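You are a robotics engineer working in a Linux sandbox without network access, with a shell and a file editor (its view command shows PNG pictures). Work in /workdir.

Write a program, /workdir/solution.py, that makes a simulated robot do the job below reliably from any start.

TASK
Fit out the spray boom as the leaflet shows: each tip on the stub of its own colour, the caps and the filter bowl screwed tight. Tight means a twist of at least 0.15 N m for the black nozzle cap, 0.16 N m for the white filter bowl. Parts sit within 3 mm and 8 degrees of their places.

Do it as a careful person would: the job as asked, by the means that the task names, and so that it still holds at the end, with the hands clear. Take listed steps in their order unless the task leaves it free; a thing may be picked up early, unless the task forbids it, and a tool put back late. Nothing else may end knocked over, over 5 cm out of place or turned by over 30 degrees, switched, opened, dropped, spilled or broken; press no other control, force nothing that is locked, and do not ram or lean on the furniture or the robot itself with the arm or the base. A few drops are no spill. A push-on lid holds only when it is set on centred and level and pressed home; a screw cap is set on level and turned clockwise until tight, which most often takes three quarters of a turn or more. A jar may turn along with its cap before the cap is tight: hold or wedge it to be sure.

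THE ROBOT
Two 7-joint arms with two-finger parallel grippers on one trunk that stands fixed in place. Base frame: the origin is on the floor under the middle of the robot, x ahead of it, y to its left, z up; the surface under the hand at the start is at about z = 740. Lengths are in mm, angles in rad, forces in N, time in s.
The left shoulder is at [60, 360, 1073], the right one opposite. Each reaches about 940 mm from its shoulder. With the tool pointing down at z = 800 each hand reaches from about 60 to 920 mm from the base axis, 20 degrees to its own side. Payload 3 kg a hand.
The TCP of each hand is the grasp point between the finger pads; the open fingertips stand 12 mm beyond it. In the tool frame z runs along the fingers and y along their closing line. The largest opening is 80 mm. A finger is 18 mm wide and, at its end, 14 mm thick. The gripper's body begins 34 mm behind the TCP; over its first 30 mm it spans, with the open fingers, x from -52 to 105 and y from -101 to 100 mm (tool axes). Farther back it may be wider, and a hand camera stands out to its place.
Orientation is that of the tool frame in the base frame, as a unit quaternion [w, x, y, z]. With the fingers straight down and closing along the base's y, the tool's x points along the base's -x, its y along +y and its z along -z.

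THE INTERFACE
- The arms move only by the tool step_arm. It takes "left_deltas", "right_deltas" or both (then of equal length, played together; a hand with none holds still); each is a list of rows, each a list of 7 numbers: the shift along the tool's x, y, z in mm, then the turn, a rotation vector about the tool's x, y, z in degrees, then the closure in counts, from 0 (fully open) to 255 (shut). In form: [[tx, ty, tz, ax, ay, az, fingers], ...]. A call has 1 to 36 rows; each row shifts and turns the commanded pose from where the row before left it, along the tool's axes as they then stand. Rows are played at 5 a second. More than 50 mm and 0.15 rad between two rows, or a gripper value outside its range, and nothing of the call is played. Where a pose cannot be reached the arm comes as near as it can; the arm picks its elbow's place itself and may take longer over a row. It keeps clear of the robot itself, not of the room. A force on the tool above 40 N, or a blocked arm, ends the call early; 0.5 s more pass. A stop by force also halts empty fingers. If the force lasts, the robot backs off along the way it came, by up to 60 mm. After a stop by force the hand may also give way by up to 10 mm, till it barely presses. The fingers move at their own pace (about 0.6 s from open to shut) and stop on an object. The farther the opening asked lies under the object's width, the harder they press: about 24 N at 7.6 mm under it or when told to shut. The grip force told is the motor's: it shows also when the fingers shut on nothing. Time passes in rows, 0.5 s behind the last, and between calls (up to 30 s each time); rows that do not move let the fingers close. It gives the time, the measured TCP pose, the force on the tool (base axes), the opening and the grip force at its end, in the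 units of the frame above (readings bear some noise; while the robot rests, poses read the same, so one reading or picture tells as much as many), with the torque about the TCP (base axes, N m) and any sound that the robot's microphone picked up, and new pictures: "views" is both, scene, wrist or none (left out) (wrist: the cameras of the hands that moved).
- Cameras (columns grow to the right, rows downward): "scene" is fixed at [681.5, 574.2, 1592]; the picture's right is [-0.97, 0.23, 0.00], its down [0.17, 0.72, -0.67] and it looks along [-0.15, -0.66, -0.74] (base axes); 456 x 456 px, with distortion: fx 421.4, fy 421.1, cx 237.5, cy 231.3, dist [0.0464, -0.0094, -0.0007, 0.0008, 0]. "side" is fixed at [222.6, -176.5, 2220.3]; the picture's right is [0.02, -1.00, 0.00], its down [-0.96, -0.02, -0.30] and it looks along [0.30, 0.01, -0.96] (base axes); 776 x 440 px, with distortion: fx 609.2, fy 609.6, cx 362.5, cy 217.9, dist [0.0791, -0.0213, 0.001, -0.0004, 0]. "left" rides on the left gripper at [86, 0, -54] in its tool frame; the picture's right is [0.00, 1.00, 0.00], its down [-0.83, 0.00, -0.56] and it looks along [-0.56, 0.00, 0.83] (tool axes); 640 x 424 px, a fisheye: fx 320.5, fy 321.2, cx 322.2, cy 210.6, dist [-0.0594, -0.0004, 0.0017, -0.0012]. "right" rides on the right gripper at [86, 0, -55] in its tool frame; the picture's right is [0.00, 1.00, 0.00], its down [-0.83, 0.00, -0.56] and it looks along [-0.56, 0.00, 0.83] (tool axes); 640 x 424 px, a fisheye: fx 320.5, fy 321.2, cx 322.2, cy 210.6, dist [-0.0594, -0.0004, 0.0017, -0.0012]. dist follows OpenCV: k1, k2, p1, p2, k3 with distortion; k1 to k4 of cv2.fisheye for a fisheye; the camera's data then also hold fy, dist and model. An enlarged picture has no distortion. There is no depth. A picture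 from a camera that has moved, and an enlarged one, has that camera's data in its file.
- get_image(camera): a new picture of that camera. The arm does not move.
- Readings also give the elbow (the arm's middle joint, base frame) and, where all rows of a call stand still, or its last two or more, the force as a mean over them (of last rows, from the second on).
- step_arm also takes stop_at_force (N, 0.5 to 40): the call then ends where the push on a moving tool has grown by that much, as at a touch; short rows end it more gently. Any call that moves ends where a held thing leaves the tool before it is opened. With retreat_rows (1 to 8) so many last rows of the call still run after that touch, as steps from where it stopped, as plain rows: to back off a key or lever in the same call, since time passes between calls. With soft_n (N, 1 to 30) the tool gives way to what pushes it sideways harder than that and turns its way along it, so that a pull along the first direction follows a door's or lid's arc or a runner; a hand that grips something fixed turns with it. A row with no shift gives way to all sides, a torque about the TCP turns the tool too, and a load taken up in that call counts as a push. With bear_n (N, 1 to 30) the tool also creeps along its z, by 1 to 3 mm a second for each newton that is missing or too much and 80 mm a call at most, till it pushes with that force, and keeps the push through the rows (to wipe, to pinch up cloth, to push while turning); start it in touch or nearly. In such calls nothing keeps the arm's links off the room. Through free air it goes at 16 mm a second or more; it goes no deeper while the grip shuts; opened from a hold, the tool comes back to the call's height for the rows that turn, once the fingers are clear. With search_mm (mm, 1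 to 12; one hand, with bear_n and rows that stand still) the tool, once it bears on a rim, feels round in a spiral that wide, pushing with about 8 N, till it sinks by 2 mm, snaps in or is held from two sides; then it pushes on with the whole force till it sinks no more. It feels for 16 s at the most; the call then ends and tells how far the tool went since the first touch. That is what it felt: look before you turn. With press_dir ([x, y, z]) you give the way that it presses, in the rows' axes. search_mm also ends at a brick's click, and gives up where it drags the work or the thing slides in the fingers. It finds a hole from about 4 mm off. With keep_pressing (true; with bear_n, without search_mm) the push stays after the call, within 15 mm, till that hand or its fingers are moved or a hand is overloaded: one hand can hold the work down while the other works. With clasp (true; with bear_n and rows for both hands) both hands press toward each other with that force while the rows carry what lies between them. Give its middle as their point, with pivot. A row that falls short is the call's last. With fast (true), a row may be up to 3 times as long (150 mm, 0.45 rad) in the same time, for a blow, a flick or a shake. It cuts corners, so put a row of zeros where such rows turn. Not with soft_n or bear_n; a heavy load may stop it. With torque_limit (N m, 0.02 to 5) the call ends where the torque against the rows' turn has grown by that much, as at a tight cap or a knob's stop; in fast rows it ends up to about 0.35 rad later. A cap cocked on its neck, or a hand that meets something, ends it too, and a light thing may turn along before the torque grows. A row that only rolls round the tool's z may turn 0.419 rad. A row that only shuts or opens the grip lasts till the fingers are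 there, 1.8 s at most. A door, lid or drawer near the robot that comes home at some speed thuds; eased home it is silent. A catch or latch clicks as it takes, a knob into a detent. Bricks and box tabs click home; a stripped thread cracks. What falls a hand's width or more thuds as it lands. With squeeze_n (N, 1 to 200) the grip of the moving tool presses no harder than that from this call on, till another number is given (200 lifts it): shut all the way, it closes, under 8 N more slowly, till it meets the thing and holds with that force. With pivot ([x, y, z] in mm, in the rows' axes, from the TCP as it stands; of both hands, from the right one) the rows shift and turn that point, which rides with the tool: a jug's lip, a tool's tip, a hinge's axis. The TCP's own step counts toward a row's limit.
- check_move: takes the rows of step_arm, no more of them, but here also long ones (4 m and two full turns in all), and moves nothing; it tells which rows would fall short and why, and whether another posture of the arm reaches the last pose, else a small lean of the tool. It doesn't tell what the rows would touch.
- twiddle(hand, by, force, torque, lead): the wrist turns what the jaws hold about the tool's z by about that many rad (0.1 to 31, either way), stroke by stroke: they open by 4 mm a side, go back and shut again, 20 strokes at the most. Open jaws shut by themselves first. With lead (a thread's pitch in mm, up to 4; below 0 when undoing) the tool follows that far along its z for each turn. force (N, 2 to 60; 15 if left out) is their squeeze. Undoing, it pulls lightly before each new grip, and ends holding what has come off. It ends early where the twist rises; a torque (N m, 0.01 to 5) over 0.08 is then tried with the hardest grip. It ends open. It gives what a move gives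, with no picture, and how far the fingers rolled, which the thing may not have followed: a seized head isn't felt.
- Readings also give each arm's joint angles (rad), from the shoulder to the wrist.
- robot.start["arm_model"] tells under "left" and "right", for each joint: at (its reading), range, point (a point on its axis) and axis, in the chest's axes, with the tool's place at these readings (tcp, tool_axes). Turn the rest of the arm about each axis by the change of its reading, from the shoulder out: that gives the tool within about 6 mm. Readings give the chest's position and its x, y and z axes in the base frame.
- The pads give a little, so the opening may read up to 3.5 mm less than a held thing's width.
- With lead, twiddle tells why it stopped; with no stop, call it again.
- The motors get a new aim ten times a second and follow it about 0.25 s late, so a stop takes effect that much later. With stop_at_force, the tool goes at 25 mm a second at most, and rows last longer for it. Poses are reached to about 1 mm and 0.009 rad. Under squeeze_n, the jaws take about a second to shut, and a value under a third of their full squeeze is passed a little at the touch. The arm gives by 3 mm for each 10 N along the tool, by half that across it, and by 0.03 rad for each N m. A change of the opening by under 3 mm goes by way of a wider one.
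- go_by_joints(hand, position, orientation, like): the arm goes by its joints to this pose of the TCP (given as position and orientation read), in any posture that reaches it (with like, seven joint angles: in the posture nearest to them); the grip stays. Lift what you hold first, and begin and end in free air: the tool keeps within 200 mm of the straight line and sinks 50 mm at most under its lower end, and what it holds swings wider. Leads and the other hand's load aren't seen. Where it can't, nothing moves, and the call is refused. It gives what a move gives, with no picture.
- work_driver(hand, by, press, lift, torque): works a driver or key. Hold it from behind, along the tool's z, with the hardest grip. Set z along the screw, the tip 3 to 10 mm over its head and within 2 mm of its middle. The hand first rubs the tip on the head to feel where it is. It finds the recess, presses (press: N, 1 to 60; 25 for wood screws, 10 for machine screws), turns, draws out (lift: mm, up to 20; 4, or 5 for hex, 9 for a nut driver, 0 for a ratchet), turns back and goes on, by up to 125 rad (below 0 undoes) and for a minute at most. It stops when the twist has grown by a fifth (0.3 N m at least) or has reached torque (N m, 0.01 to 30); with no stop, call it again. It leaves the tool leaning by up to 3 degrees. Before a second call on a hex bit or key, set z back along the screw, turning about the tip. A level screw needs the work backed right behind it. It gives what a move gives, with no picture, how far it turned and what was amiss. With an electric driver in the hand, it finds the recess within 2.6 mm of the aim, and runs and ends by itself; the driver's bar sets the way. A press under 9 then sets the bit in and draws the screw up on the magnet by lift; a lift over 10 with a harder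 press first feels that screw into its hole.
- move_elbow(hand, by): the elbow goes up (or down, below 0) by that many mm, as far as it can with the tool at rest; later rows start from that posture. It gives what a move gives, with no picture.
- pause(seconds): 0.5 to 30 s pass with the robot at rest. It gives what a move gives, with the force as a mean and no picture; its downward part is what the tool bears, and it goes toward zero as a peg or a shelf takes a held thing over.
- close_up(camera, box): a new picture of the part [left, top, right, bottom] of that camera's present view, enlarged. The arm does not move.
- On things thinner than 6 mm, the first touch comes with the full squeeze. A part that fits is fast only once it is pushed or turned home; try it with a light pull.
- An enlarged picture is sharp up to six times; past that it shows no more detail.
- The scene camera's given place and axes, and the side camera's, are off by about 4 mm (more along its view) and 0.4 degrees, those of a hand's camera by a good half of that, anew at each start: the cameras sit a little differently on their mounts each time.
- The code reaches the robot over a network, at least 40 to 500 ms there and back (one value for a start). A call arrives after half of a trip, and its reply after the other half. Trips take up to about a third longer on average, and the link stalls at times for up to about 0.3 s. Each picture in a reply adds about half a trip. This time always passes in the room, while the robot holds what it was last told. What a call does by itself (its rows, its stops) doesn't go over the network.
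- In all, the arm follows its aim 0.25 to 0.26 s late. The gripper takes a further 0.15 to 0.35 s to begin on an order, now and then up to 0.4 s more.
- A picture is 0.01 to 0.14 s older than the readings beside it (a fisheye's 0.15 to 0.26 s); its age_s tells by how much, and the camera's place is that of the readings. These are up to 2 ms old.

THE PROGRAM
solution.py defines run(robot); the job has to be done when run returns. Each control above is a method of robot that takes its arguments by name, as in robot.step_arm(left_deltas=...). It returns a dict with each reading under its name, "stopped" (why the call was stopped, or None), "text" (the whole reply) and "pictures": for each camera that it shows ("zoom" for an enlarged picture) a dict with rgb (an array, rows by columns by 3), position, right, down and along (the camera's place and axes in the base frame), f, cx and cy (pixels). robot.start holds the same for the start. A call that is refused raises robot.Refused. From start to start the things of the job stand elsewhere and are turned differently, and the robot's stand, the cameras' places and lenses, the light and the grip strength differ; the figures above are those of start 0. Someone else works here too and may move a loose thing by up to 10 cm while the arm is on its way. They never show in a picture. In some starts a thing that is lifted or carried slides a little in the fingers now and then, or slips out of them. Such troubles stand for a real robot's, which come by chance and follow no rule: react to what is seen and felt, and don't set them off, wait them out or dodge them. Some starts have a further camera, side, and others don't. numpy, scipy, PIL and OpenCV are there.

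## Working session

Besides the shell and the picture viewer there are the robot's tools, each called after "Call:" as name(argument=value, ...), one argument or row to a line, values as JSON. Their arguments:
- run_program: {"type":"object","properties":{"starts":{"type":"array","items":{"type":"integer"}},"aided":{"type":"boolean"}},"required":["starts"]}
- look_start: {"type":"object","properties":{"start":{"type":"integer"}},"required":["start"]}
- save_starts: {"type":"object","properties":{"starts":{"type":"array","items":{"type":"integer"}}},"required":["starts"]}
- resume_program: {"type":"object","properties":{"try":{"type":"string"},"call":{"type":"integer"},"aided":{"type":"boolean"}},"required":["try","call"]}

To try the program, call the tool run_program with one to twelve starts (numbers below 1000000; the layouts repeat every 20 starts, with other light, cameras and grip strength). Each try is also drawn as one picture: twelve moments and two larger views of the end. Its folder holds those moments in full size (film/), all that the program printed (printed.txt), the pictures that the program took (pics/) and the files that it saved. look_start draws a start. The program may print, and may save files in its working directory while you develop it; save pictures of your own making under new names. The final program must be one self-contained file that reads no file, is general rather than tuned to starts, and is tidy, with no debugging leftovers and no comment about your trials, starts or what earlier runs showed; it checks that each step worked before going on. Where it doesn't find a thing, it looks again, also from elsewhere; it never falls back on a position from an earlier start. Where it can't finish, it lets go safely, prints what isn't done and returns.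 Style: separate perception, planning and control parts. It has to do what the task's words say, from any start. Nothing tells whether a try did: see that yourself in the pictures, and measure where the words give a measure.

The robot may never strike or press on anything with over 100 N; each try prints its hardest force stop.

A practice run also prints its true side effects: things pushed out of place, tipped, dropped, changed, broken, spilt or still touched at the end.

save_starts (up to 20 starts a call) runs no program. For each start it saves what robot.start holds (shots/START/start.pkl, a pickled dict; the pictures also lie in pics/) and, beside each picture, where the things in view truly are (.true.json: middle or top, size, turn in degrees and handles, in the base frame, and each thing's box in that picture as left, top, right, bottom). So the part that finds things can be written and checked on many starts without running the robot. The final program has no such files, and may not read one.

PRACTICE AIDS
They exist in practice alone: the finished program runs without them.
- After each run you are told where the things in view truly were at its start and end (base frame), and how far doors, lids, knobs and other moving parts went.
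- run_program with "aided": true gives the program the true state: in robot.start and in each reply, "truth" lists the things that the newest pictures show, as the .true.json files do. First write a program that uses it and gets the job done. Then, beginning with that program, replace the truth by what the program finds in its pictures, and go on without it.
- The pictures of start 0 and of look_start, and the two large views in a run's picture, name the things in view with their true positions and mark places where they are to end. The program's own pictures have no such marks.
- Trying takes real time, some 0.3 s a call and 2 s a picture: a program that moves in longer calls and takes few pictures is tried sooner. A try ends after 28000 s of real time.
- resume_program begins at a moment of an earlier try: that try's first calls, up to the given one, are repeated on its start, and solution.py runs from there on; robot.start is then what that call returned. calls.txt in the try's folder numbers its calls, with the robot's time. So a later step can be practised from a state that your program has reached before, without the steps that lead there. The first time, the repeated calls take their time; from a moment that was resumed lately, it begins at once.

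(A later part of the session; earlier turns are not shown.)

View /workdir/runs/002_start1/pics/000_side.png

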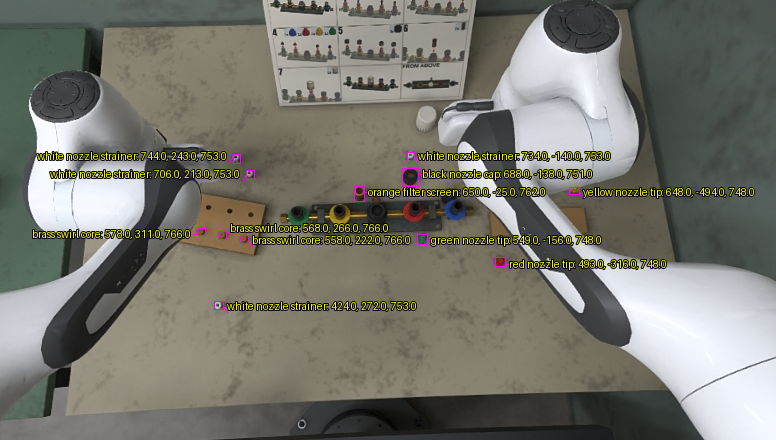

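```bash
cd /workdir; mkdir -p dev; cat > dev/stats.py <<'E'
import pickle,json,glob
import numpy as np, cv2
for s in range(20):
    d=pickle.load(open(f'shots/{s}/start.pkl','rb'))
    th={}
    for f in glob.glob(f'shots/{s}/pics/*.true.json'):
        for t in json.load(open(f))['things']:
            th[(t['name'],tuple(t['centre']))]=t
    print('START',s,list(d['pictures']),d['left_position'],d['right_position'],d['chest position'])
    for k in sorted(th):
        t=th[k]; print('   ',t['name'],t['centre'],t['size'],t['yaw'],t['tilt'],t['foot_top_z'],[x for x in t if x not in('name','centre','size','yaw','tilt','foot_top_z','box')] or '')
E
python3 dev/stats.py > dev/stats.txt; grep START dev/stats.txt; sed -n 1,75p dev/stats.txt; grep -v START dev/stats.txt | sed 's/\[.*//' | sort | uniq -c
python3 - <<'E'
import pickle,numpy as np,cv2
ims=[]
for s in range(20):
    d=pickle.load(open(f'/workdir/shots/{s}/start.pkl','rb'))
    p=d['pictures']; print(s,{k:(v['rgb'].shape,v['f']) for k,v in p.items()}, p['scene']['position'])
    im=p['side']['rgb'] if 'side' in p else p['scene']['rgb']
    ims.append(cv2.resize(im,(500,284)))
m=np.vstack([np.hstack(ims[i*4:i*4+4]) for i in range(5)])
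cv2.imwrite('/workdir/dev/all.png',m[...,::-1])
E
```

```text
START 0 ['scene', 'right', 'left', 'side'] [534.1, 117.7, 1034.5] [551.2, -391.8, 1024.8] [-0.0, 0.1, 1072.7]
START 1 ['scene', 'right', 'left', 'side'] [595.2, 285.6, 1041.2] [610.6, -237.0, 1114.7] [0.2, -0.1, 1073.0]
START 2 ['scene', 'right', 'left', 'side'] [498.8, 186.2, 1087.6] [597.5, -211.9, 1086.5] [-0.0, -0.0, 1073.3]
START 3 ['scene', 'right', 'left', 'side'] [506.5, 252.5, 1029.6] [587.2, -273.3, 1108.6] [-0.2, 0.1, 1073.0]
START 4 ['scene', 'right', 'left', 'side'] [476.3, 191.9, 1009.3] [470.0, -267.1, 1038.1] [-0.1, -0.2, 1072.9]
START 5 ['scene', 'right', 'left', 'side'] [570.7, 266.9, 1064.6] [510.8, -187.3, 1044.8] [-0.1, 0.3, 1073.0]
START 6 ['scene', 'right', 'left', 'side'] [407.2, 52.2, 1070.8] [431.1, -361.5, 1038.4] [0.2, -0.1, 1073.1]
START 7 ['scene', 'right', 'left', 'side'] [516.0, 172.1, 1025.2] [508.0, -327.2, 1035.3] [0.0, 0.0, 1072.9]
START 8 ['scene', 'right', 'left', 'side'] [608.4, 124.9, 1114.8] [448.5, -439.3, 1015.1] [-0.1, -0.0, 1073.1]
START 9 ['scene', 'right', 'left', 'side'] [648.8, 229.5, 1027.6] [595.5, -210.2, 1060.1] [-0.1, 0.2, 1073.1]
START 10 ['scene', 'right', 'left', 'side'] [482.3, 52.0, 1024.3] [554.7, -417.1, 1106.5] [0.0, 0.2, 1072.9]
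START 11 ['scene', 'right', 'left', 'side'] [602.3, 121.5, 1093.3] [561.6, -255.7, 1060.7] [0.1, -0.0, 1073.1]
START 12 ['scene', 'right', 'left', 'side'] [551.2, 129.6, 1062.2] [495.6, -290.6, 1010.9] [-0.1, -0.1, 1073.0]
START 13 ['scene', 'right', 'left', 'side'] [503.0, 185.3, 1033.9] [621.1, -265.4, 1109.2] [0.1, -0.1, 1072.8]
START 14 ['scene', 'right', 'left', 'side'] [522.2, 232.5, 1088.8] [478.2, -225.1, 1042.1] [-0.1, -0.1, 1073.2]
START 15 ['scene', 'right', 'left', 'side'] [407.5, 336.0, 1042.5] [406.4, -58.7, 1058.9] [-0.0, -0.1, 1073.1]
START 16 ['scene', 'right', 'left', 'side'] [615.8, 156.2, 1101.5] [539.0, -208.1, 1112.4] [0.0, -0.1, 1073.0]
START 17 ['scene', 'right', 'left', 'side'] [453.8, 299.1, 1031.4] [627.3, -213.1, 1035.8] [0.0, -0.2, 1073.1]
START 18 ['scene', 'right', 'left', 'side'] [572.6, 268.2, 1042.3] [478.5, -206.3, 1027.8] [-0.3, 0.1, 1073.0]
START 19 ['scene', 'right', 'left', 'side'] [658.0, 200.7, 1025.7] [606.0, -233.8, 1025.8] [-0.2, 0.1, 1073.0]
START 0 ['scene', 'right', 'left', 'side'] [534.1, 117.7, 1034.5] [551.2, -391.8, 1024.8] [-0.0, 0.1, 1072.7]
    black nozzle cap [476.0, -402.0, 751.0] [32.0, 32.0, 22.0] -101.0 0 [740.0, 762.0] 
    black nozzle cap [727.0, -201.0, 751.0] [32.0, 32.0, 22.0] 145.0 0 [740.0, 762.0] 
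    black nozzle cap [866.0, -247.0, 751.0] [32.0, 32.0, 22.0] -99.0 0 [740.0, 762.0] 
    blue nozzle tip [707.0, -299.0, 748.0] [19.0, 19.0, 17.0] -74.0 0 [740.0, 757.0] 
    brass swirl core [674.0, 263.0, 766.0] [14.0, 14.0, 12.0] -79.0 0 [760.0, 772.0] 
    brass swirl core [683.0, 218.0, 766.0] [14.0, 14.0, 12.0] -79.0 0 [760.0, 772.0] 
    brass swirl core [692.0, 173.0, 766.0] [14.0, 14.0, 12.0] -79.0 0 [760.0, 772.0] 
    brass swirl core [700.0, 128.0, 766.0] [14.0, 14.0, 12.0] -79.0 0 [760.0, 772.0] 
    green nozzle tip [604.0, -283.0, 748.0] [19.0, 19.0, 17.0] 124.0 0 [740.0, 757.0] 
    orange filter screen [588.0, 36.0, 762.0] [22.0, 21.0, 44.0] -105.0 0 [740.0, 784.0] 
    red nozzle tip [617.0, -617.0, 748.0] [19.0, 19.0, 17.0] -71.0 0 [740.0, 757.0] 
    white nozzle strainer [484.0, 53.0, 753.0] [14.0, 14.0, 26.0] -52.0 0 [740.0, 766.0] 
    white nozzle strainer [554.0, 104.0, 753.0] [14.0, 14.0, 26.0] 9.0 0 [740.0, 766.0] 
    white nozzle strainer [556.0, 291.0, 753.0] [14.0, 14.0, 26.0] -171.0 0 [740.0, 766.0] 
    white nozzle strainer [577.0, 144.0, 753.0] [14.0, 14.0, 26.0] -161.0 0 [740.0, 766.0] 
    yellow nozzle tip [588.0, -36.0, 748.0] [19.0, 19.0, 17.0] 121.0 0 [740.0, 757.0] 
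START 1 ['scene', 'right', 'left', 'side'] [595.2, 285.6, 1041.2] [610.6, -237.0, 1114.7] [0.2, -0.1, 1073.0]
    black nozzle cap [665.0, -341.0, 751.0] [32.0, 32.0, 22.0] -40.0 0 [740.0, 762.0] 
    black nozzle cap [688.0, -138.0, 751.0] [32.0, 32.0, 22.0] 18.0 0 [740.0, 762.0] 
    black nozzle cap [782.0, -369.0, 751.0] [32.0, 32.0, 22.0] -26.0 0 [740.0, 762.0] 
    blue nozzle tip [772.0, -257.0, 748.0] [19.0, 19.0, 17.0] -133.0 0 [740.0, 757.0] 
    brass swirl core [558.0, 222.0, 766.0] [14.0, 14.0, 12.0] -103.0 0 [760.0, 772.0] 
    brass swirl core [568.0, 266.0, 766.0] [14.0, 14.0, 12.0] -103.0 0 [760.0, 772.0] 
    brass swirl core [578.0, 311.0, 766.0] [14.0, 14.0, 12.0] -103.0 0 [760.0, 772.0] 
    brass swirl core [588.0, 356.0, 766.0] [14.0, 14.0, 12.0] -103.0 0 [760.0, 772.0] 
    green nozzle tip [549.0, -156.0, 748.0] [19.0, 19.0, 17.0] 171.0 0 [740.0, 757.0] 
    orange filter screen [650.0, -25.0, 762.0] [22.0, 21.0, 44.0] -123.0 0 [740.0, 784.0] 
    red nozzle tip [493.0, -316.0, 748.0] [19.0, 19.0, 17.0] 148.0 0 [740.0, 757.0] 
    white nozzle strainer [424.0, 272.0, 753.0] [14.0, 14.0, 26.0] 136.0 0 [740.0, 766.0] 
    white nozzle strainer [706.0, 213.0, 753.0] [14.0, 14.0, 26.0] 171.0 0 [740.0, 766.0] 
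    white nozzle strainer [734.0, -140.0, 753.0] [14.0, 14.0, 26.0] -20.0 0 [740.0, 766.0] 
    white nozzle strainer [744.0, 243.0, 753.0] [14.0, 14.0, 26.0] 29.0 0 [740.0, 766.0] 
    yellow nozzle tip [648.0, -494.0, 748.0] [19.0, 19.0, 17.0] 6.0 0 [740.0, 757.0] 
START 2 ['scene', 'right', 'left', 'side'] [498.8, 186.2, 1087.6] [597.5, -211.9, 1086.5] [-0.0, -0.0, 1073.3]
    black nozzle cap [540.0, -73.0, 751.0] [32.0, 32.0, 22.0] 119.0 0 [740.0, 762.0] 
    black nozzle cap [576.0, -316.0, 751.0] [32.0, 32.0, 22.0] 162.0 0 [740.0, 762.0] 
    black nozzle cap [848.0, -350.0, 751.0] [32.0, 32.0, 22.0] -87.0 0 [740.0, 762.0] 
    blue nozzle tip [805.0, -219.0, 748.0] [19.0, 19.0, 17.0] -111.0 0 [740.0, 757.0] 
    brass swirl core [635.0, 212.0, 766.0] [14.0, 14.0, 12.0] -91.0 0 [760.0, 772.0] 
    brass swirl core [636.0, 258.0, 766.0] [14.0, 14.0, 12.0] -91.0 0 [760.0, 772.0] 
    brass swirl core [637.0, 304.0, 766.0] [14.0, 14.0, 12.0] -91.0 0 [760.0, 772.0] 
    brass swirl core [638.0, 350.0, 766.0] [14.0, 14.0, 12.0] -91.0 0 [760.0, 772.0] 
    green nozzle tip [564.0, -542.0, 748.0] [19.0, 19.0, 17.0] 84.0 0 [740.0, 757.0] 
    orange filter screen [777.0, 223.0, 762.0] [22.0, 21.0, 44.0] 154.0 0 [740.0, 784.0] 
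    red nozzle tip [677.0, -396.0, 760.0] [19.0, 19.0, 17.0] -92.0 0 [752.0, 769.0] 
    white nozzle strainer [450.0, 223.0, 753.0] [14.0, 14.0, 26.0] -100.0 0 [740.0, 766.0] 
    white nozzle strainer [545.0, 410.0, 753.0] [14.0, 14.0, 26.0] 91.0 0 [740.0, 766.0] 
    white nozzle strainer [748.0, 442.0, 753.0] [14.0, 14.0, 26.0] -114.0 0 [740.0, 766.0] 
    white nozzle strainer [795.0, -172.0, 753.0] [14.0, 14.0, 26.0] 153.0 0 [740.0, 766.0] 
    yellow nozzle tip [577.0, -244.0, 748.0] [19.0, 19.0, 17.0] 127.0 0 [740.0, 757.0] 
START 3 ['scene', 'right', 'left', 'side'] [506.5, 252.5, 1029.6] [587.2, -273.3, 1108.6] [-0.2, 0.1, 1073.0]
    black nozzle cap [768.0, -12.0, 751.0] [32.0, 32.0, 22.0] 2.0 0 [740.0, 762.0] 
    black nozzle cap [770.0, -214.0, 751.0] [32.0, 32.0, 22.0] 56.0 0 [740.0, 762.0] 
    black nozzle cap [779.0, -288.0, 751.0] [32.0, 32.0, 22.0] 48.0 0 [740.0, 762.0] 
    blue nozzle tip [785.0, -388.0, 748.0] [19.0, 19.0, 17.0] -151.0 0 [740.0, 757.0] 
    brass swirl core [815.0, 253.0, 766.0] [14.0, 14.0, 12.0] -76.0 0 [760.0, 772.0] 
    brass swirl core [826.0, 209.0, 766.0] [14.0, 14.0, 12.0] -76.0 0 [760.0, 772.0] 
    brass swirl core [837.0, 164.0, 766.0] [14.0, 14.0, 12.0] -76.0 0 [760.0, 772.0] 
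    brass swirl core [849.0, 119.0, 766.0] [14.0, 14.0, 12.0] -76.0 0 [760.0, 772.0] 
    green nozzle tip [777.0, -466.0, 748.0] [19.0, 19.0, 17.0] 150.0 0 [740.0, 757.0] 
    orange filter screen [768.0, -60.0, 762.0] [22.0, 21.0, 44.0] -142.0 0 [740.0, 784.0] 
    red nozzle tip [596.0, -226.0, 748.0] [19.0, 19.0, 17.0] 124.0 0 [740.0, 757.0] 
    white nozzle strainer [631.0, 121.0, 753.0] [14.0, 14.0, 26.0] -88.0 0 [740.0, 766.0] 
    white nozzle strainer [735.0, 357.0, 753.0] [14.0, 14.0, 26.0] -69.0 0 [740.0, 766.0] 
    white nozzle strainer [751.0, 296.0, 753.0] [14.0, 14.0, 26.0] -124.0 0 [740.0, 766.0] 
    white nozzle strainer [858.0, -135.0, 753.0] [14.0, 14.0, 26.0] -18.0 0 [740.0, 766.0] 
    yellow nozzle tip [615.0, -137.0, 748.0] [19.0, 19.0, 17.0] 128.0 0 [740.0, 757.0] 
START 4 ['scene', 'right', 'left', 'side'] [476.3, 191.9, 1009.3] [470.0, -267.1, 1038.1] [-0.1, -0.2, 1072.9]
    black nozzle cap [653.0, 50.0, 751.0] [32.0, 32.0, 22.0] 9.0 0 [740.0, 762.0] 
    black nozzle cap [684.0, -224.0, 751.0] [32.0, 32.0, 22.0] -123.0 0 [740.0, 762.0] 
    black nozzle cap [769.0, -427.0, 751.0] [32.0, 32.0, 22.0] -172.0 0 [740.0, 762.0] 
    blue nozzle tip [491.0, -210.0, 748.0] [19.0, 19.0, 17.0] -78.0 0 [740.0, 757.0] 
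    brass swirl core [705.0, 189.0, 766.0] [14.0, 14.0, 12.0] -104.0 0 [760.0, 772.0] 
    brass swirl core [717.0, 233.0, 766.0] [14.0, 14.0, 12.0] -104.0 0 [760.0, 772.0] 
     60     black nozzle cap 
     20     blue nozzle tip 
     80     brass swirl core 
     20     green nozzle tip 
     20     orange filter screen 
     20     red nozzle tip 
     80     white nozzle strainer 
     20     yellow nozzle tip 
0 {'scene': ((456, 456, 3), 421.4), 'right': ((424, 640, 3), 320.5), 'left': ((424, 640, 3), 320.5), 'side': ((440, 776, 3), 609.2)} [ 681.5  574.2 1592. ]
1 {'scene': ((456, 456, 3), 543.2), 'right': ((424, 640, 3), 320.5), 'left': ((424, 640, 3), 320.5), 'side': ((440, 776, 3), 517.0)} [ 122.1  584.1 1438.7]
2 {'scene': ((456, 456, 3), 397.8), 'right': ((424, 640, 3), 320.5), 'left': ((424, 640, 3), 320.5), 'side': ((440, 776, 3), 609.2)} [ 818.6  669.9 1595.6]
3 {'scene': ((456, 456, 3), 490.9), 'right': ((424, 640, 3), 320.5), 'left': ((424, 640, 3), 320.5), 'side': ((440, 776, 3), 552.4)} [ 758.1  753.6 1378.2]
4 {'scene': ((456, 456, 3), 478.2), 'right': ((424, 640, 3), 320.5), 'left': ((424, 640, 3), 320.5), 'side': ((440, 776, 3), 548.0)} [ 810.5  495.5 1665.9]
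5 {'scene': ((456, 456, 3), 627.8), 'right': ((424, 640, 3), 320.5), 'left': ((424, 640, 3), 320.5), 'side': ((440, 776, 3), 461.1)} [ 304.5  957.  1642. ]
6 {'scene': ((456, 456, 3), 624.6), 'right': ((424, 640, 3), 320.5), 'left': ((424, 640, 3), 320.5), 'side': ((440, 776, 3), 426.2)} [ 225.3  792.8 1782. ]
7 {'scene': ((456, 456, 3), 590.1), 'right': ((424, 640, 3), 320.5), 'left': ((424, 640, 3), 320.5), 'side': ((440, 776, 3), 609.2)} [ 625.5  842.1 1889. ]
8 {'scene': ((456, 456, 3), 452.6), 'right': ((424, 640, 3), 320.5), 'left': ((424, 640, 3), 320.5), 'side': ((440, 776, 3), 609.2)} [ 946.6  203.4 1676.7]
9 {'scene': ((456, 456, 3), 613.6), 'right': ((424, 640, 3), 320.5), 'left': ((424, 640, 3), 320.5), 'side': ((440, 776, 3), 609.2)} [ 242.1  832.2 1095.9]
10 {'scene': ((456, 456, 3), 485.7), 'right': ((424, 640, 3), 320.5), 'left': ((424, 640, 3), 320.5), 'side': ((440, 776, 3), 609.2)} [ 715.4 -121.5 1910. ]
11 {'scene': ((456, 456, 3), 502.8), 'right': ((424, 640, 3), 320.5), 'left': ((424, 640, 3), 320.5), 'side': ((440, 776, 3), 573.6)} [  79.5  698.1 1077.4]
12 {'scene': ((456, 456, 3), 443.3), 'right': ((424, 640, 3), 320.5), 'left': ((424, 640, 3), 320.5), 'side': ((440, 776, 3), 478.3)} [ 832.8  579.4 1609.5]
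13 {'scene': ((456, 456, 3), 547.7), 'right': ((424, 640, 3), 320.5), 'left': ((424, 640, 3), 320.5), 'side': ((440, 776, 3), 558.6)} [ 480.9  916.6 1177.6]
14 {'scene': ((456, 456, 3), 618.8), 'right': ((424, 640, 3), 320.5), 'left': ((424, 640, 3), 320.5), 'side': ((440, 776, 3), 588.9)} [ 772.2  967.9 1686.2]
15 {'scene': ((456, 456, 3), 614.6), 'right': ((424, 640, 3), 320.5), 'left': ((424, 640, 3), 320.5), 'side': ((440, 776, 3), 440.7)} [ -81.7 1094.  1317. ]
16 {'scene': ((456, 456, 3), 404.3), 'right': ((424, 640, 3), 320.5), 'left': ((424, 640, 3), 320.5), 'side': ((440, 776, 3), 488.5)} [ 970.4  353.9 1675.2]
17 {'scene': ((456, 456, 3), 404.2), 'right': ((424, 640, 3), 320.5), 'left': ((424, 640, 3), 320.5), 'side': ((440, 776, 3), 609.2)} [ 682.5  710.  1544.1]
18 {'scene': ((456, 456, 3), 591.7), 'right': ((424, 640, 3), 320.5), 'left': ((424, 640, 3), 320.5), 'side': ((440, 776, 3), 609.2)} [ 707.4  794.2 1884.8]
19 {'scene': ((456, 456, 3), 413.9), 'right': ((424, 640, 3), 320.5), 'left': ((424, 640, 3), 320.5), 'side': ((440, 776, 3), 582.0)} [ 955.9  494.8 1614.4]
```

View /workdir/dev/all.png

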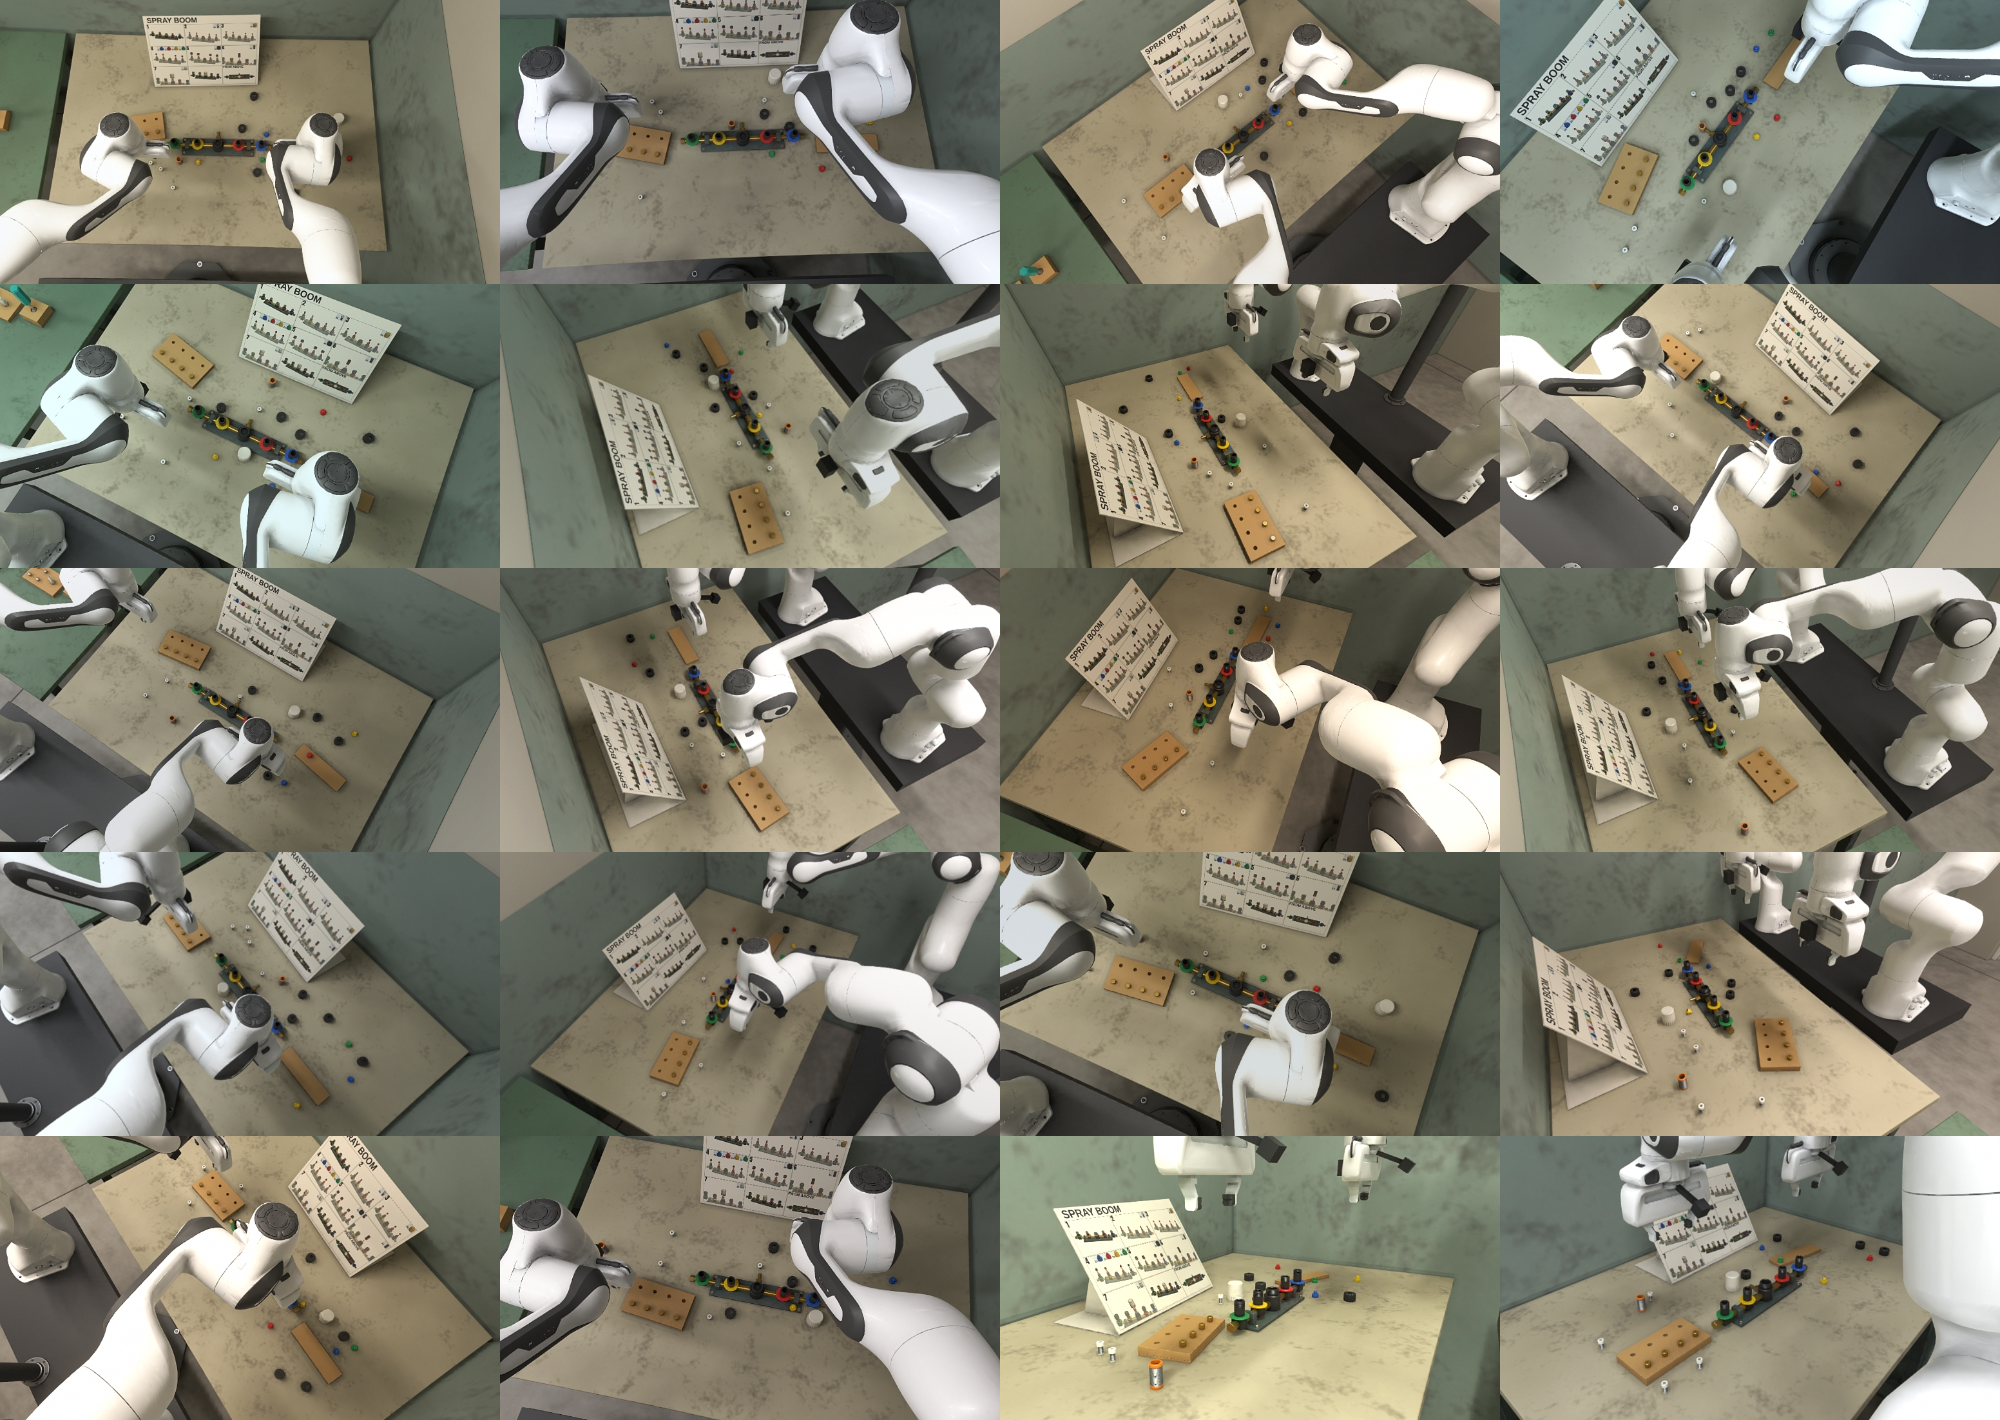

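```bash
cd /workdir; cat > solution.py <<'E'
import numpy as np, cv2
from scipy.spatial.transform import Rotation as Rot
def pose(r,h):
    q=r[h+'_orientation']; return np.array(r[h+'_position']),Rot.from_quat([q[1],q[2],q[3],q[0]]).as_matrix()
DOWN=np.diag([-1.,1,-1])
def run(robot):
    st={'r':robot.start}
    def move(h,p,R,g=0,**k):
        p0,R0=pose(st['r'],h); p=np.array(p,float)
        rv=Rot.from_matrix(R0.T@R).as_rotvec()
        n=int(max(1,np.ceil(np.linalg.norm(p-p0)/40),np.ceil(np.linalg.norm(rv)/.14)))
        rows=[];Rc=R0
        for i in range(n):
            rows.append(list(Rc.T@(p-p0)/n)+list(np.degrees(rv/n))+[g]); Rc=Rc@Rot.from_rotvec(rv/n).as_matrix()
        st['r']=robot.step_arm(**{h+'_deltas':rows},**k); print(st['r']['text'])
        return st['r']
    robot.close_up(camera='side',box=[215,15,410,140])
    move('left',[700,0,1000],Rot.from_euler('y',-25,degrees=True).as_matrix()@DOWN,views='wrist')
    r=robot.close_up(camera='left',box=[160,60,480,330]); print(r['text'],{k:v for k,v in r['pictures']['zoom'].items() if k!='rgb'},r['pictures']['zoom']['rgb'].shape)
    move('left',[560,-110,900],Rot.from_euler('y',-25,degrees=True).as_matrix()@DOWN,views='wrist')
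    move('left',[650,-110,900],DOWN,views='wrist')
    move('left',[650,100,860],DOWN,views='wrist')
E
```

```text
(no output)
```

Call:
run_program(
  starts=[0],
)

```text
start 0: the program ran to its end; ended at 8 s after 6 calls; force stops 0; side effects: none; picture: runs/003_start0/film.png
truly, at the start (base frame, mm): white nozzle strainer middle [556.0, 291.0, 753.0], turned -171.0 degrees; brass swirl core middle [674.0, 263.0, 766.0], turned -79.0 degrees; green nozzle tip middle [604.0, -283.0, 748.0], turned 124.0 degrees; white nozzle strainer middle [554.0, 104.0, 753.0], turned 9.0 degrees; brass swirl core middle [683.0, 218.0, 766.0], turned -79.0 degrees; yellow nozzle tip middle [588.0, -36.0, 748.0], turned 121.0 degrees; white nozzle strainer middle [484.0, 53.0, 753.0], turned -52.0 degrees; brass swirl core middle [692.0, 173.0, 766.0], turned -79.0 degrees; red nozzle tip middle [617.0, -617.0, 748.0], turned -71.0 degrees; white nozzle strainer middle [577.0, 144.0, 753.0], turned -161.0 degrees; brass swirl core middle [700.0, 128.0, 766.0], turned -79.0 degrees; blue nozzle tip middle [707.0, -299.0, 748.0], turned -74.0 degrees; orange filter screen middle [588.0, 36.0, 762.0], turned -105.0 degrees; black nozzle cap middle [727.0, -201.0, 751.0], turned 145.0 degrees; black nozzle cap middle [476.0, -402.0, 751.0], turned -101.0 degrees; black nozzle cap middle [866.0, -247.0, 751.0], turned -99.0 degrees
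truly, at the end (base frame, mm): white nozzle strainer middle [556.0, 291.0, 753.0], turned -171.0 degrees; brass swirl core middle [674.0, 263.0, 766.0], turned -79.0 degrees; green nozzle tip middle [604.0, -283.0, 748.0], turned 124.0 degrees; white nozzle strainer middle [554.0, 104.0, 753.0], turned 9.0 degrees; brass swirl core middle [683.0, 218.0, 766.0], turned -79.0 degrees; yellow nozzle tip middle [588.0, -36.0, 748.0], turned 121.0 degrees; white nozzle strainer middle [484.0, 53.0, 753.0], turned -52.0 degrees; brass swirl core middle [692.0, 173.0, 766.0], turned -79.0 degrees; red nozzle tip middle [617.0, -617.0, 748.0], turned -71.0 degrees; white nozzle strainer middle [577.0, 144.0, 753.0], turned -161.0 degrees; brass swirl core middle [700.0, 128.0, 766.0], turned -79.0 degrees; blue nozzle tip middle [707.0, -299.0, 748.0], turned -74.0 degrees; orange filter screen middle [588.0, 36.0, 762.0], turned -105.0 degrees; black nozzle cap middle [727.0, -201.0, 751.0], turned 145.0 degrees; black nozzle cap middle [476.0, -402.0, 751.0], turned -101.0 degrees; black nozzle cap middle [866.0, -247.0, 751.0], turned -99.0 degrees
04,  8.572e-01]), 'along': array([ 8.572e-01, -4.000e-04, -5.150e-01]), 'f': 515.1, 'cx': 325.5, 'cy': 356.3, 'age_s': 0.245} (640, 640, 3)
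clock: 4.3
left_position: [561.7, -109.6, 899.3]
left_orientation: [0.217, -0.001, 0.976, -0.001]
left_force: [-0.7, -0.3, -0.4]
left_ft_torque: [0.01, 0.0, -0.04]
left_opening: 80.2
left_grip_force: 0.2
left_joint angles: [0.81, 0.525, -0.038, 1.878, -0.621, 0.499, 1.297]
left_elbow: [216.4, 196.2, 1304.4]
right_position: [551.0, -392.3, 1024.6]
right_orientation: [0.0, 0.0, 1.0, 0.0]
right_force: [-0.3, 0.1, 0.4]
right_ft_torque: [0.01, 0.0, 0.03]
right_opening: 80.0
right_grip_force: 0.0
right_joint angles: [-0.082, -0.11, 0.016, 2.323, 0.002, 0.927, -0.068]
right_elbow: [105.1, -359.8, 1397.7]
left joints allow a turn about the tool's z of: [5.236, -1.745]
chest position: [-0.1, 0.0, 1072.7]
chest axes: [[1.0, -0.0001, 0.0001], [0.0001, 1.0, 0.0], [-0.0001, 0.0, 1.0]]
clock: 5.9
left_position: [649.7, -110.5, 900.6]
left_orientation: [-0.001, 0.0, 1.0, 0.003]
left_force: [-0.1, -0.4, -0.8]
left_ft_torque: [0.03, 0.01, -0.02]
left_opening: 80.2
left_grip_force: 0.1
left_joint angles: [0.538, 0.857, 0.202, 1.227, -0.178, 1.082, 0.757]
left_elbow: [302.3, 196.1, 1218.8]
right_position: [551.5, -392.1, 1024.5]
right_orientation: [0.0, -0.001, 1.0, 0.0]
right_force: [0.8, 0.0, 0.4]
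right_ft_torque: [-0.02, 0.02, -0.02]
right_opening: 80.0
right_grip_force: 0.0
right_joint angles: [-0.082, -0.11, 0.016, 2.323, 0.002, 0.927, -0.068]
right_elbow: [107.8, -362.4, 1396.5]
left joints allow a turn about the tool's z of: [4.712, -1.396]
chest position: [0.2, 0.0, 1072.7]
chest axes: [[1.0, 0.0001, -0.0002], [-0.0001, 1.0, 0.0001], [0.0002, -0.0001, 1.0]]
clock: 7.8
left_position: [651.3, 100.5, 859.6]
left_orientation: [0.003, 0.001, 1.0, -0.003]
left_force: [-0.9, -0.6, -0.1]
left_ft_torque: [0.02, 0.03, 0.0]
left_opening: 80.2
left_grip_force: 0.0
left_joint angles: [0.248, 0.569, 0.176, 1.847, -0.134, 0.73, 0.496]
left_elbow: [290.3, 288.2, 1297.4]
right_position: [551.2, -392.0, 1024.5]
right_orientation: [0.0, 0.0, 1.0, 0.0]
right_force: [-0.3, -0.6, 1.1]
right_ft_torque: [0.01, 0.01, -0.04]
right_opening: 80.0
right_grip_force: 0.1
right_joint angles: [-0.082, -0.11, 0.016, 2.323, 0.002, 0.927, -0.068]
right_elbow: [107.8, -362.4, 1396.5]
left joints allow a turn about the tool's z of: [4.538, -2.094]
chest position: [0.1, -0.1, 1072.7]
chest axes: [[1.0, 0.0001, -0.0001], [-0.0001, 1.0, 0.0002], [0.0001, -0.0002, 1.0]]
```

```bash
cd /workdir; ls -R runs/003_start0; cat runs/003_start0/calls.txt
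```

```text
runs/003_start0:
calls.txt
film
film.png
pics
printed.txt
solution.py

runs/003_start0/film:
00_0s.png
01_0s.png
02_0s.png
03_6s.png
04_6s.png
05_6s.png
06_6s.png
07_6s.png
08_6s.png
09_8s.png
10_8s.png
11_8s.png

runs/003_start0/pics:
000_left.json
000_left.png
000_right.json
000_right.png
000_scene.json
000_scene.png
000_side.json
000_side.png
001_zoom.json
001_zoom.png
002_left.json
002_left.png
003_zoom.json
003_zoom.png
004_left.json
004_left.png
005_left.json
005_left.png
007_left.json
007_left.png
1 0.1 s close_up
2 2.0 s step_arm
3 2.3 s close_up
4 4.3 s step_arm
5 5.9 s step_arm
6 7.8 s step_arm
```

View /workdir/runs/003_start0/film.png

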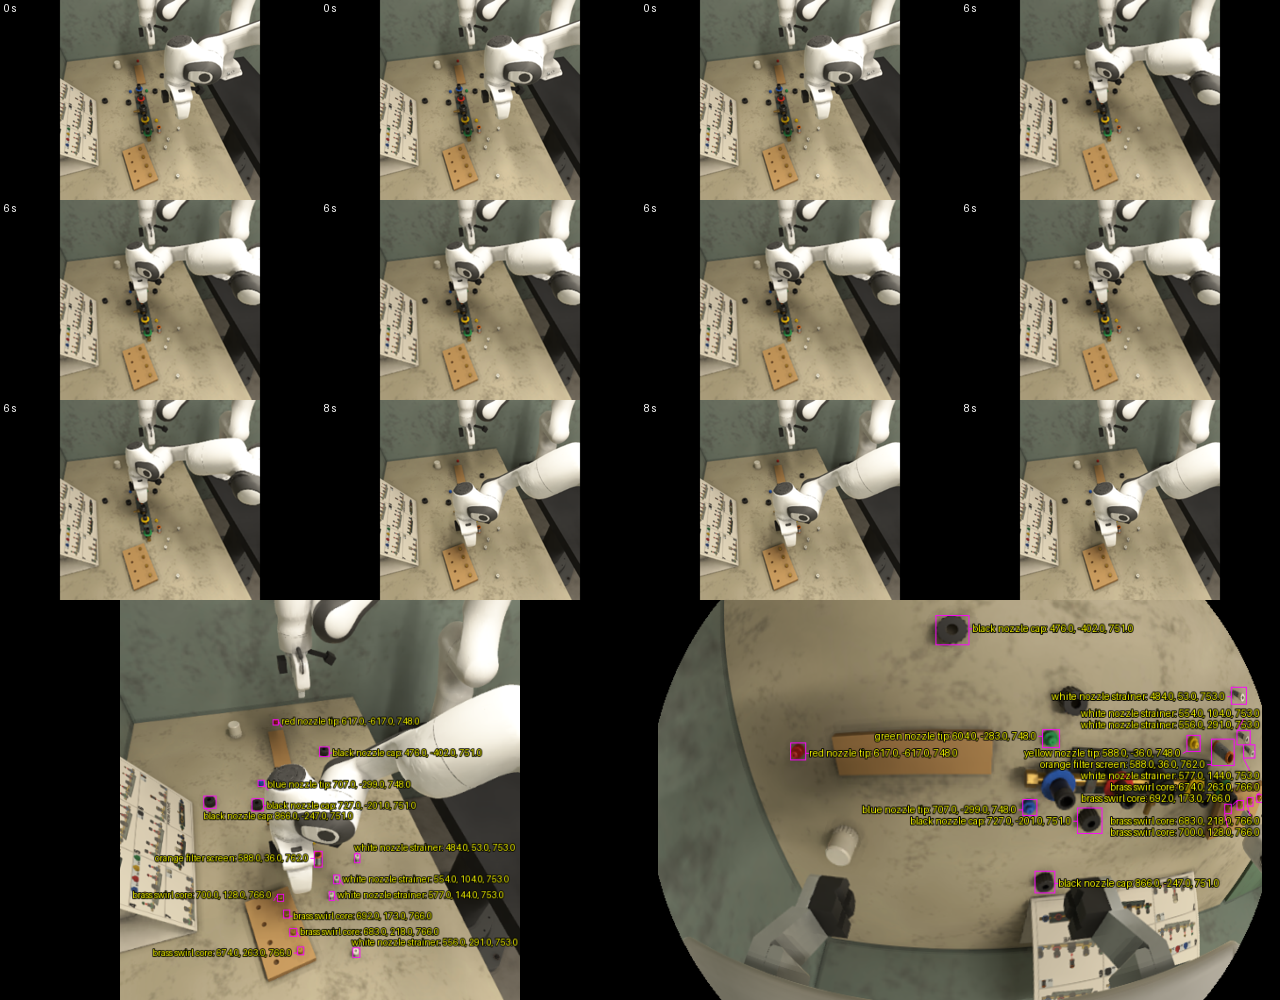

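View /workdir/runs/003_start0/pics/001_zoom.png

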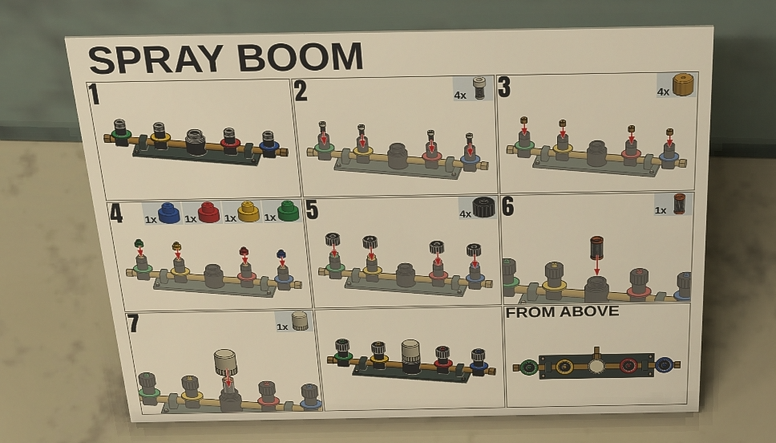

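View /workdir/runs/003_start0/pics/003_zoom.png

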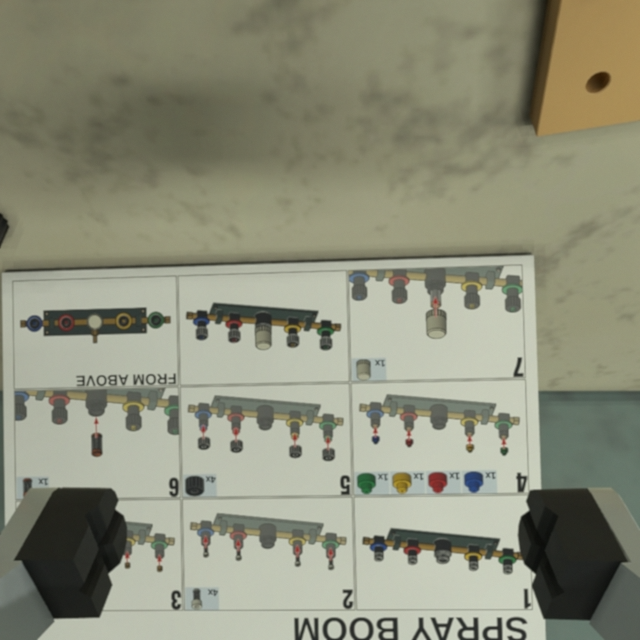

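View /workdir/runs/003_start0/pics/004_left.png

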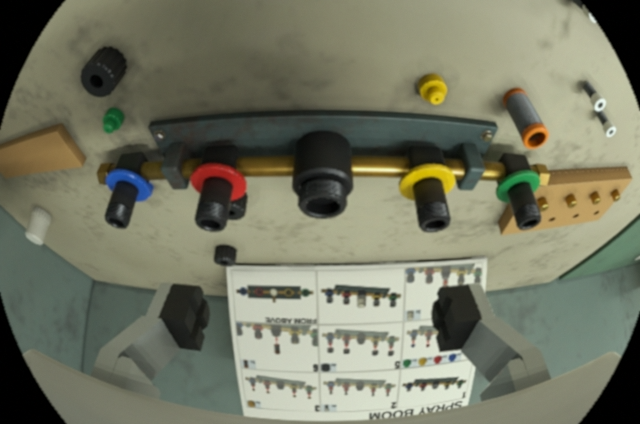

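View /workdir/runs/003_start0/pics/005_left.png

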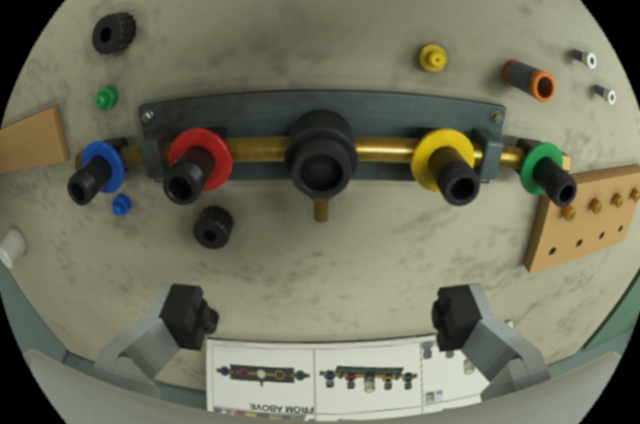

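View /workdir/runs/003_start0/pics/007_left.png

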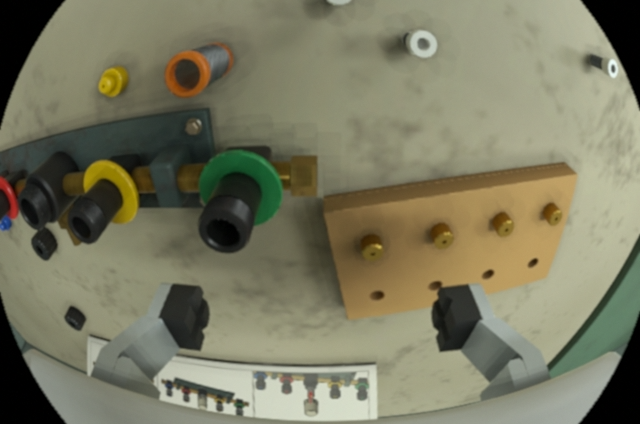

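```bash
cd /workdir; cat > dev/base.py <<'E'
import numpy as np, cv2, pickle
from scipy.spatial.transform import Rotation as Rot
def pose(r,h):
    q=r[h+'_orientation']; return np.array(r[h+'_position']),Rot.from_quat([q[1],q[2],q[3],q[0]]).as_matrix()
DOWN=np.diag([-1.,1,-1])
def RZ(d): return Rot.from_euler('z',d,degrees=True).as_matrix()
def RY(d): return Rot.from_euler('y',d,degrees=True).as_matrix()
def project(c,P):
    P=np.atleast_2d(P)-c['position']
    x,y,z=P@c['right'],P@c['down'],P@c['along']
    if c.get('model')=='fisheye':
        r=np.hypot(x,y);t=np.arctan2(r,z);k=c['dist']
        td=t*(1+k[0]*t**2+k[1]*t**4+k[2]*t**6+k[3]*t**8); s=td/np.maximum(r,1e-9)
        return np.c_[c['cx']+c['f']*x*s,c['cy']+c['fy']*y*s]
    return np.c_[c['cx']+c['f']*x/z,c['cy']+c.get('fy',c['f'])*y/z]
class B:
    def __init__(s,robot): s.robot=robot; s.r=robot.start; s.g={'left':0,'right':0}; s.cam=dict(robot.start['pictures']); s.log=[]
    def move(s,h,p,R,g=None,step=40,**k):
        if g is not None: s.g[h]=g
        p0,R0=pose(s.r,h); p=np.array(p,float)
        rv=Rot.from_matrix(R0.T@R).as_rotvec()
        n=int(max(1,np.ceil(np.linalg.norm(p-p0)/step),np.ceil(np.linalg.norm(rv)/.14)))
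        rows=[];Rc=R0
        for i in range(n):
            rows.append(list(Rc.T@(p-p0)/n)+list(np.degrees(rv/n))+[s.g[h]]); Rc=Rc@Rot.from_rotvec(rv/n).as_matrix()
        s.r=s.robot.step_arm(**{h+'_deltas':rows},**k); s.cam.update(s.r['pictures']); s.show(h,p)
        return s.r
    def show(s,h,p=None):
        r=s.r; print(r['clock'],h,None if p is None else np.round(p,1),r[h+'_position'],r[h+'_orientation'],r[h+'_force'],r[h+'_ft_torque'],r[h+'_opening'],r[h+'_grip_force'],r['stopped'])
    def zoom(s,h,P,half=54):
        u,v=project(s.cam[h],np.array(P,float))[0]
        u=np.clip(u,half,640-half);v=np.clip(v,half,424-half)
        r=s.robot.close_up(camera=h,box=[int(u-half),int(v-half),int(u+half),int(v+half)])
        z=r['pictures']['zoom']; print('zoom',P,z['rgb'].shape,z['f'],z['cx'],z['cy'])
        return z
E
cat dev/base.py > solution.py; cat >> solution.py <<'E'
def run(robot):
    b=B(robot)
    for box in ([222,36,285,70],[285,36,345,68],[345,34,405,68],[228,68,290,100],[290,66,350,100],[345,64,405,98],[232,98,295,134],[290,98,350,134],[345,96,405,134]):
        robot.close_up(camera='side',box=box)
    T=RY(-35)@DOWN
    b.move('left',[470,60,830],T,views='wrist')
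    for P in ([554,104,753],[588,36,762],[588,-36,748]): b.zoom('left',P)
    b.move('left',[560,100,870],T,views='wrist')
    for P in ([700,128,766],[655,50,815]): b.zoom('left',P)
    b.move('left',[590,-110,880],T,views='wrist')
    for P in ([655,-110,800],[655,-20,800]): b.zoom('left',P,70)
    b.move('left',[500,200,1000],DOWN)
    b.move('right',[410,-402,830],T,views='wrist')
    b.zoom('right',[476,-402,751])
    b.move('right',[690,-560,850],T,views='wrist')
E
```

```text
(no output)
```

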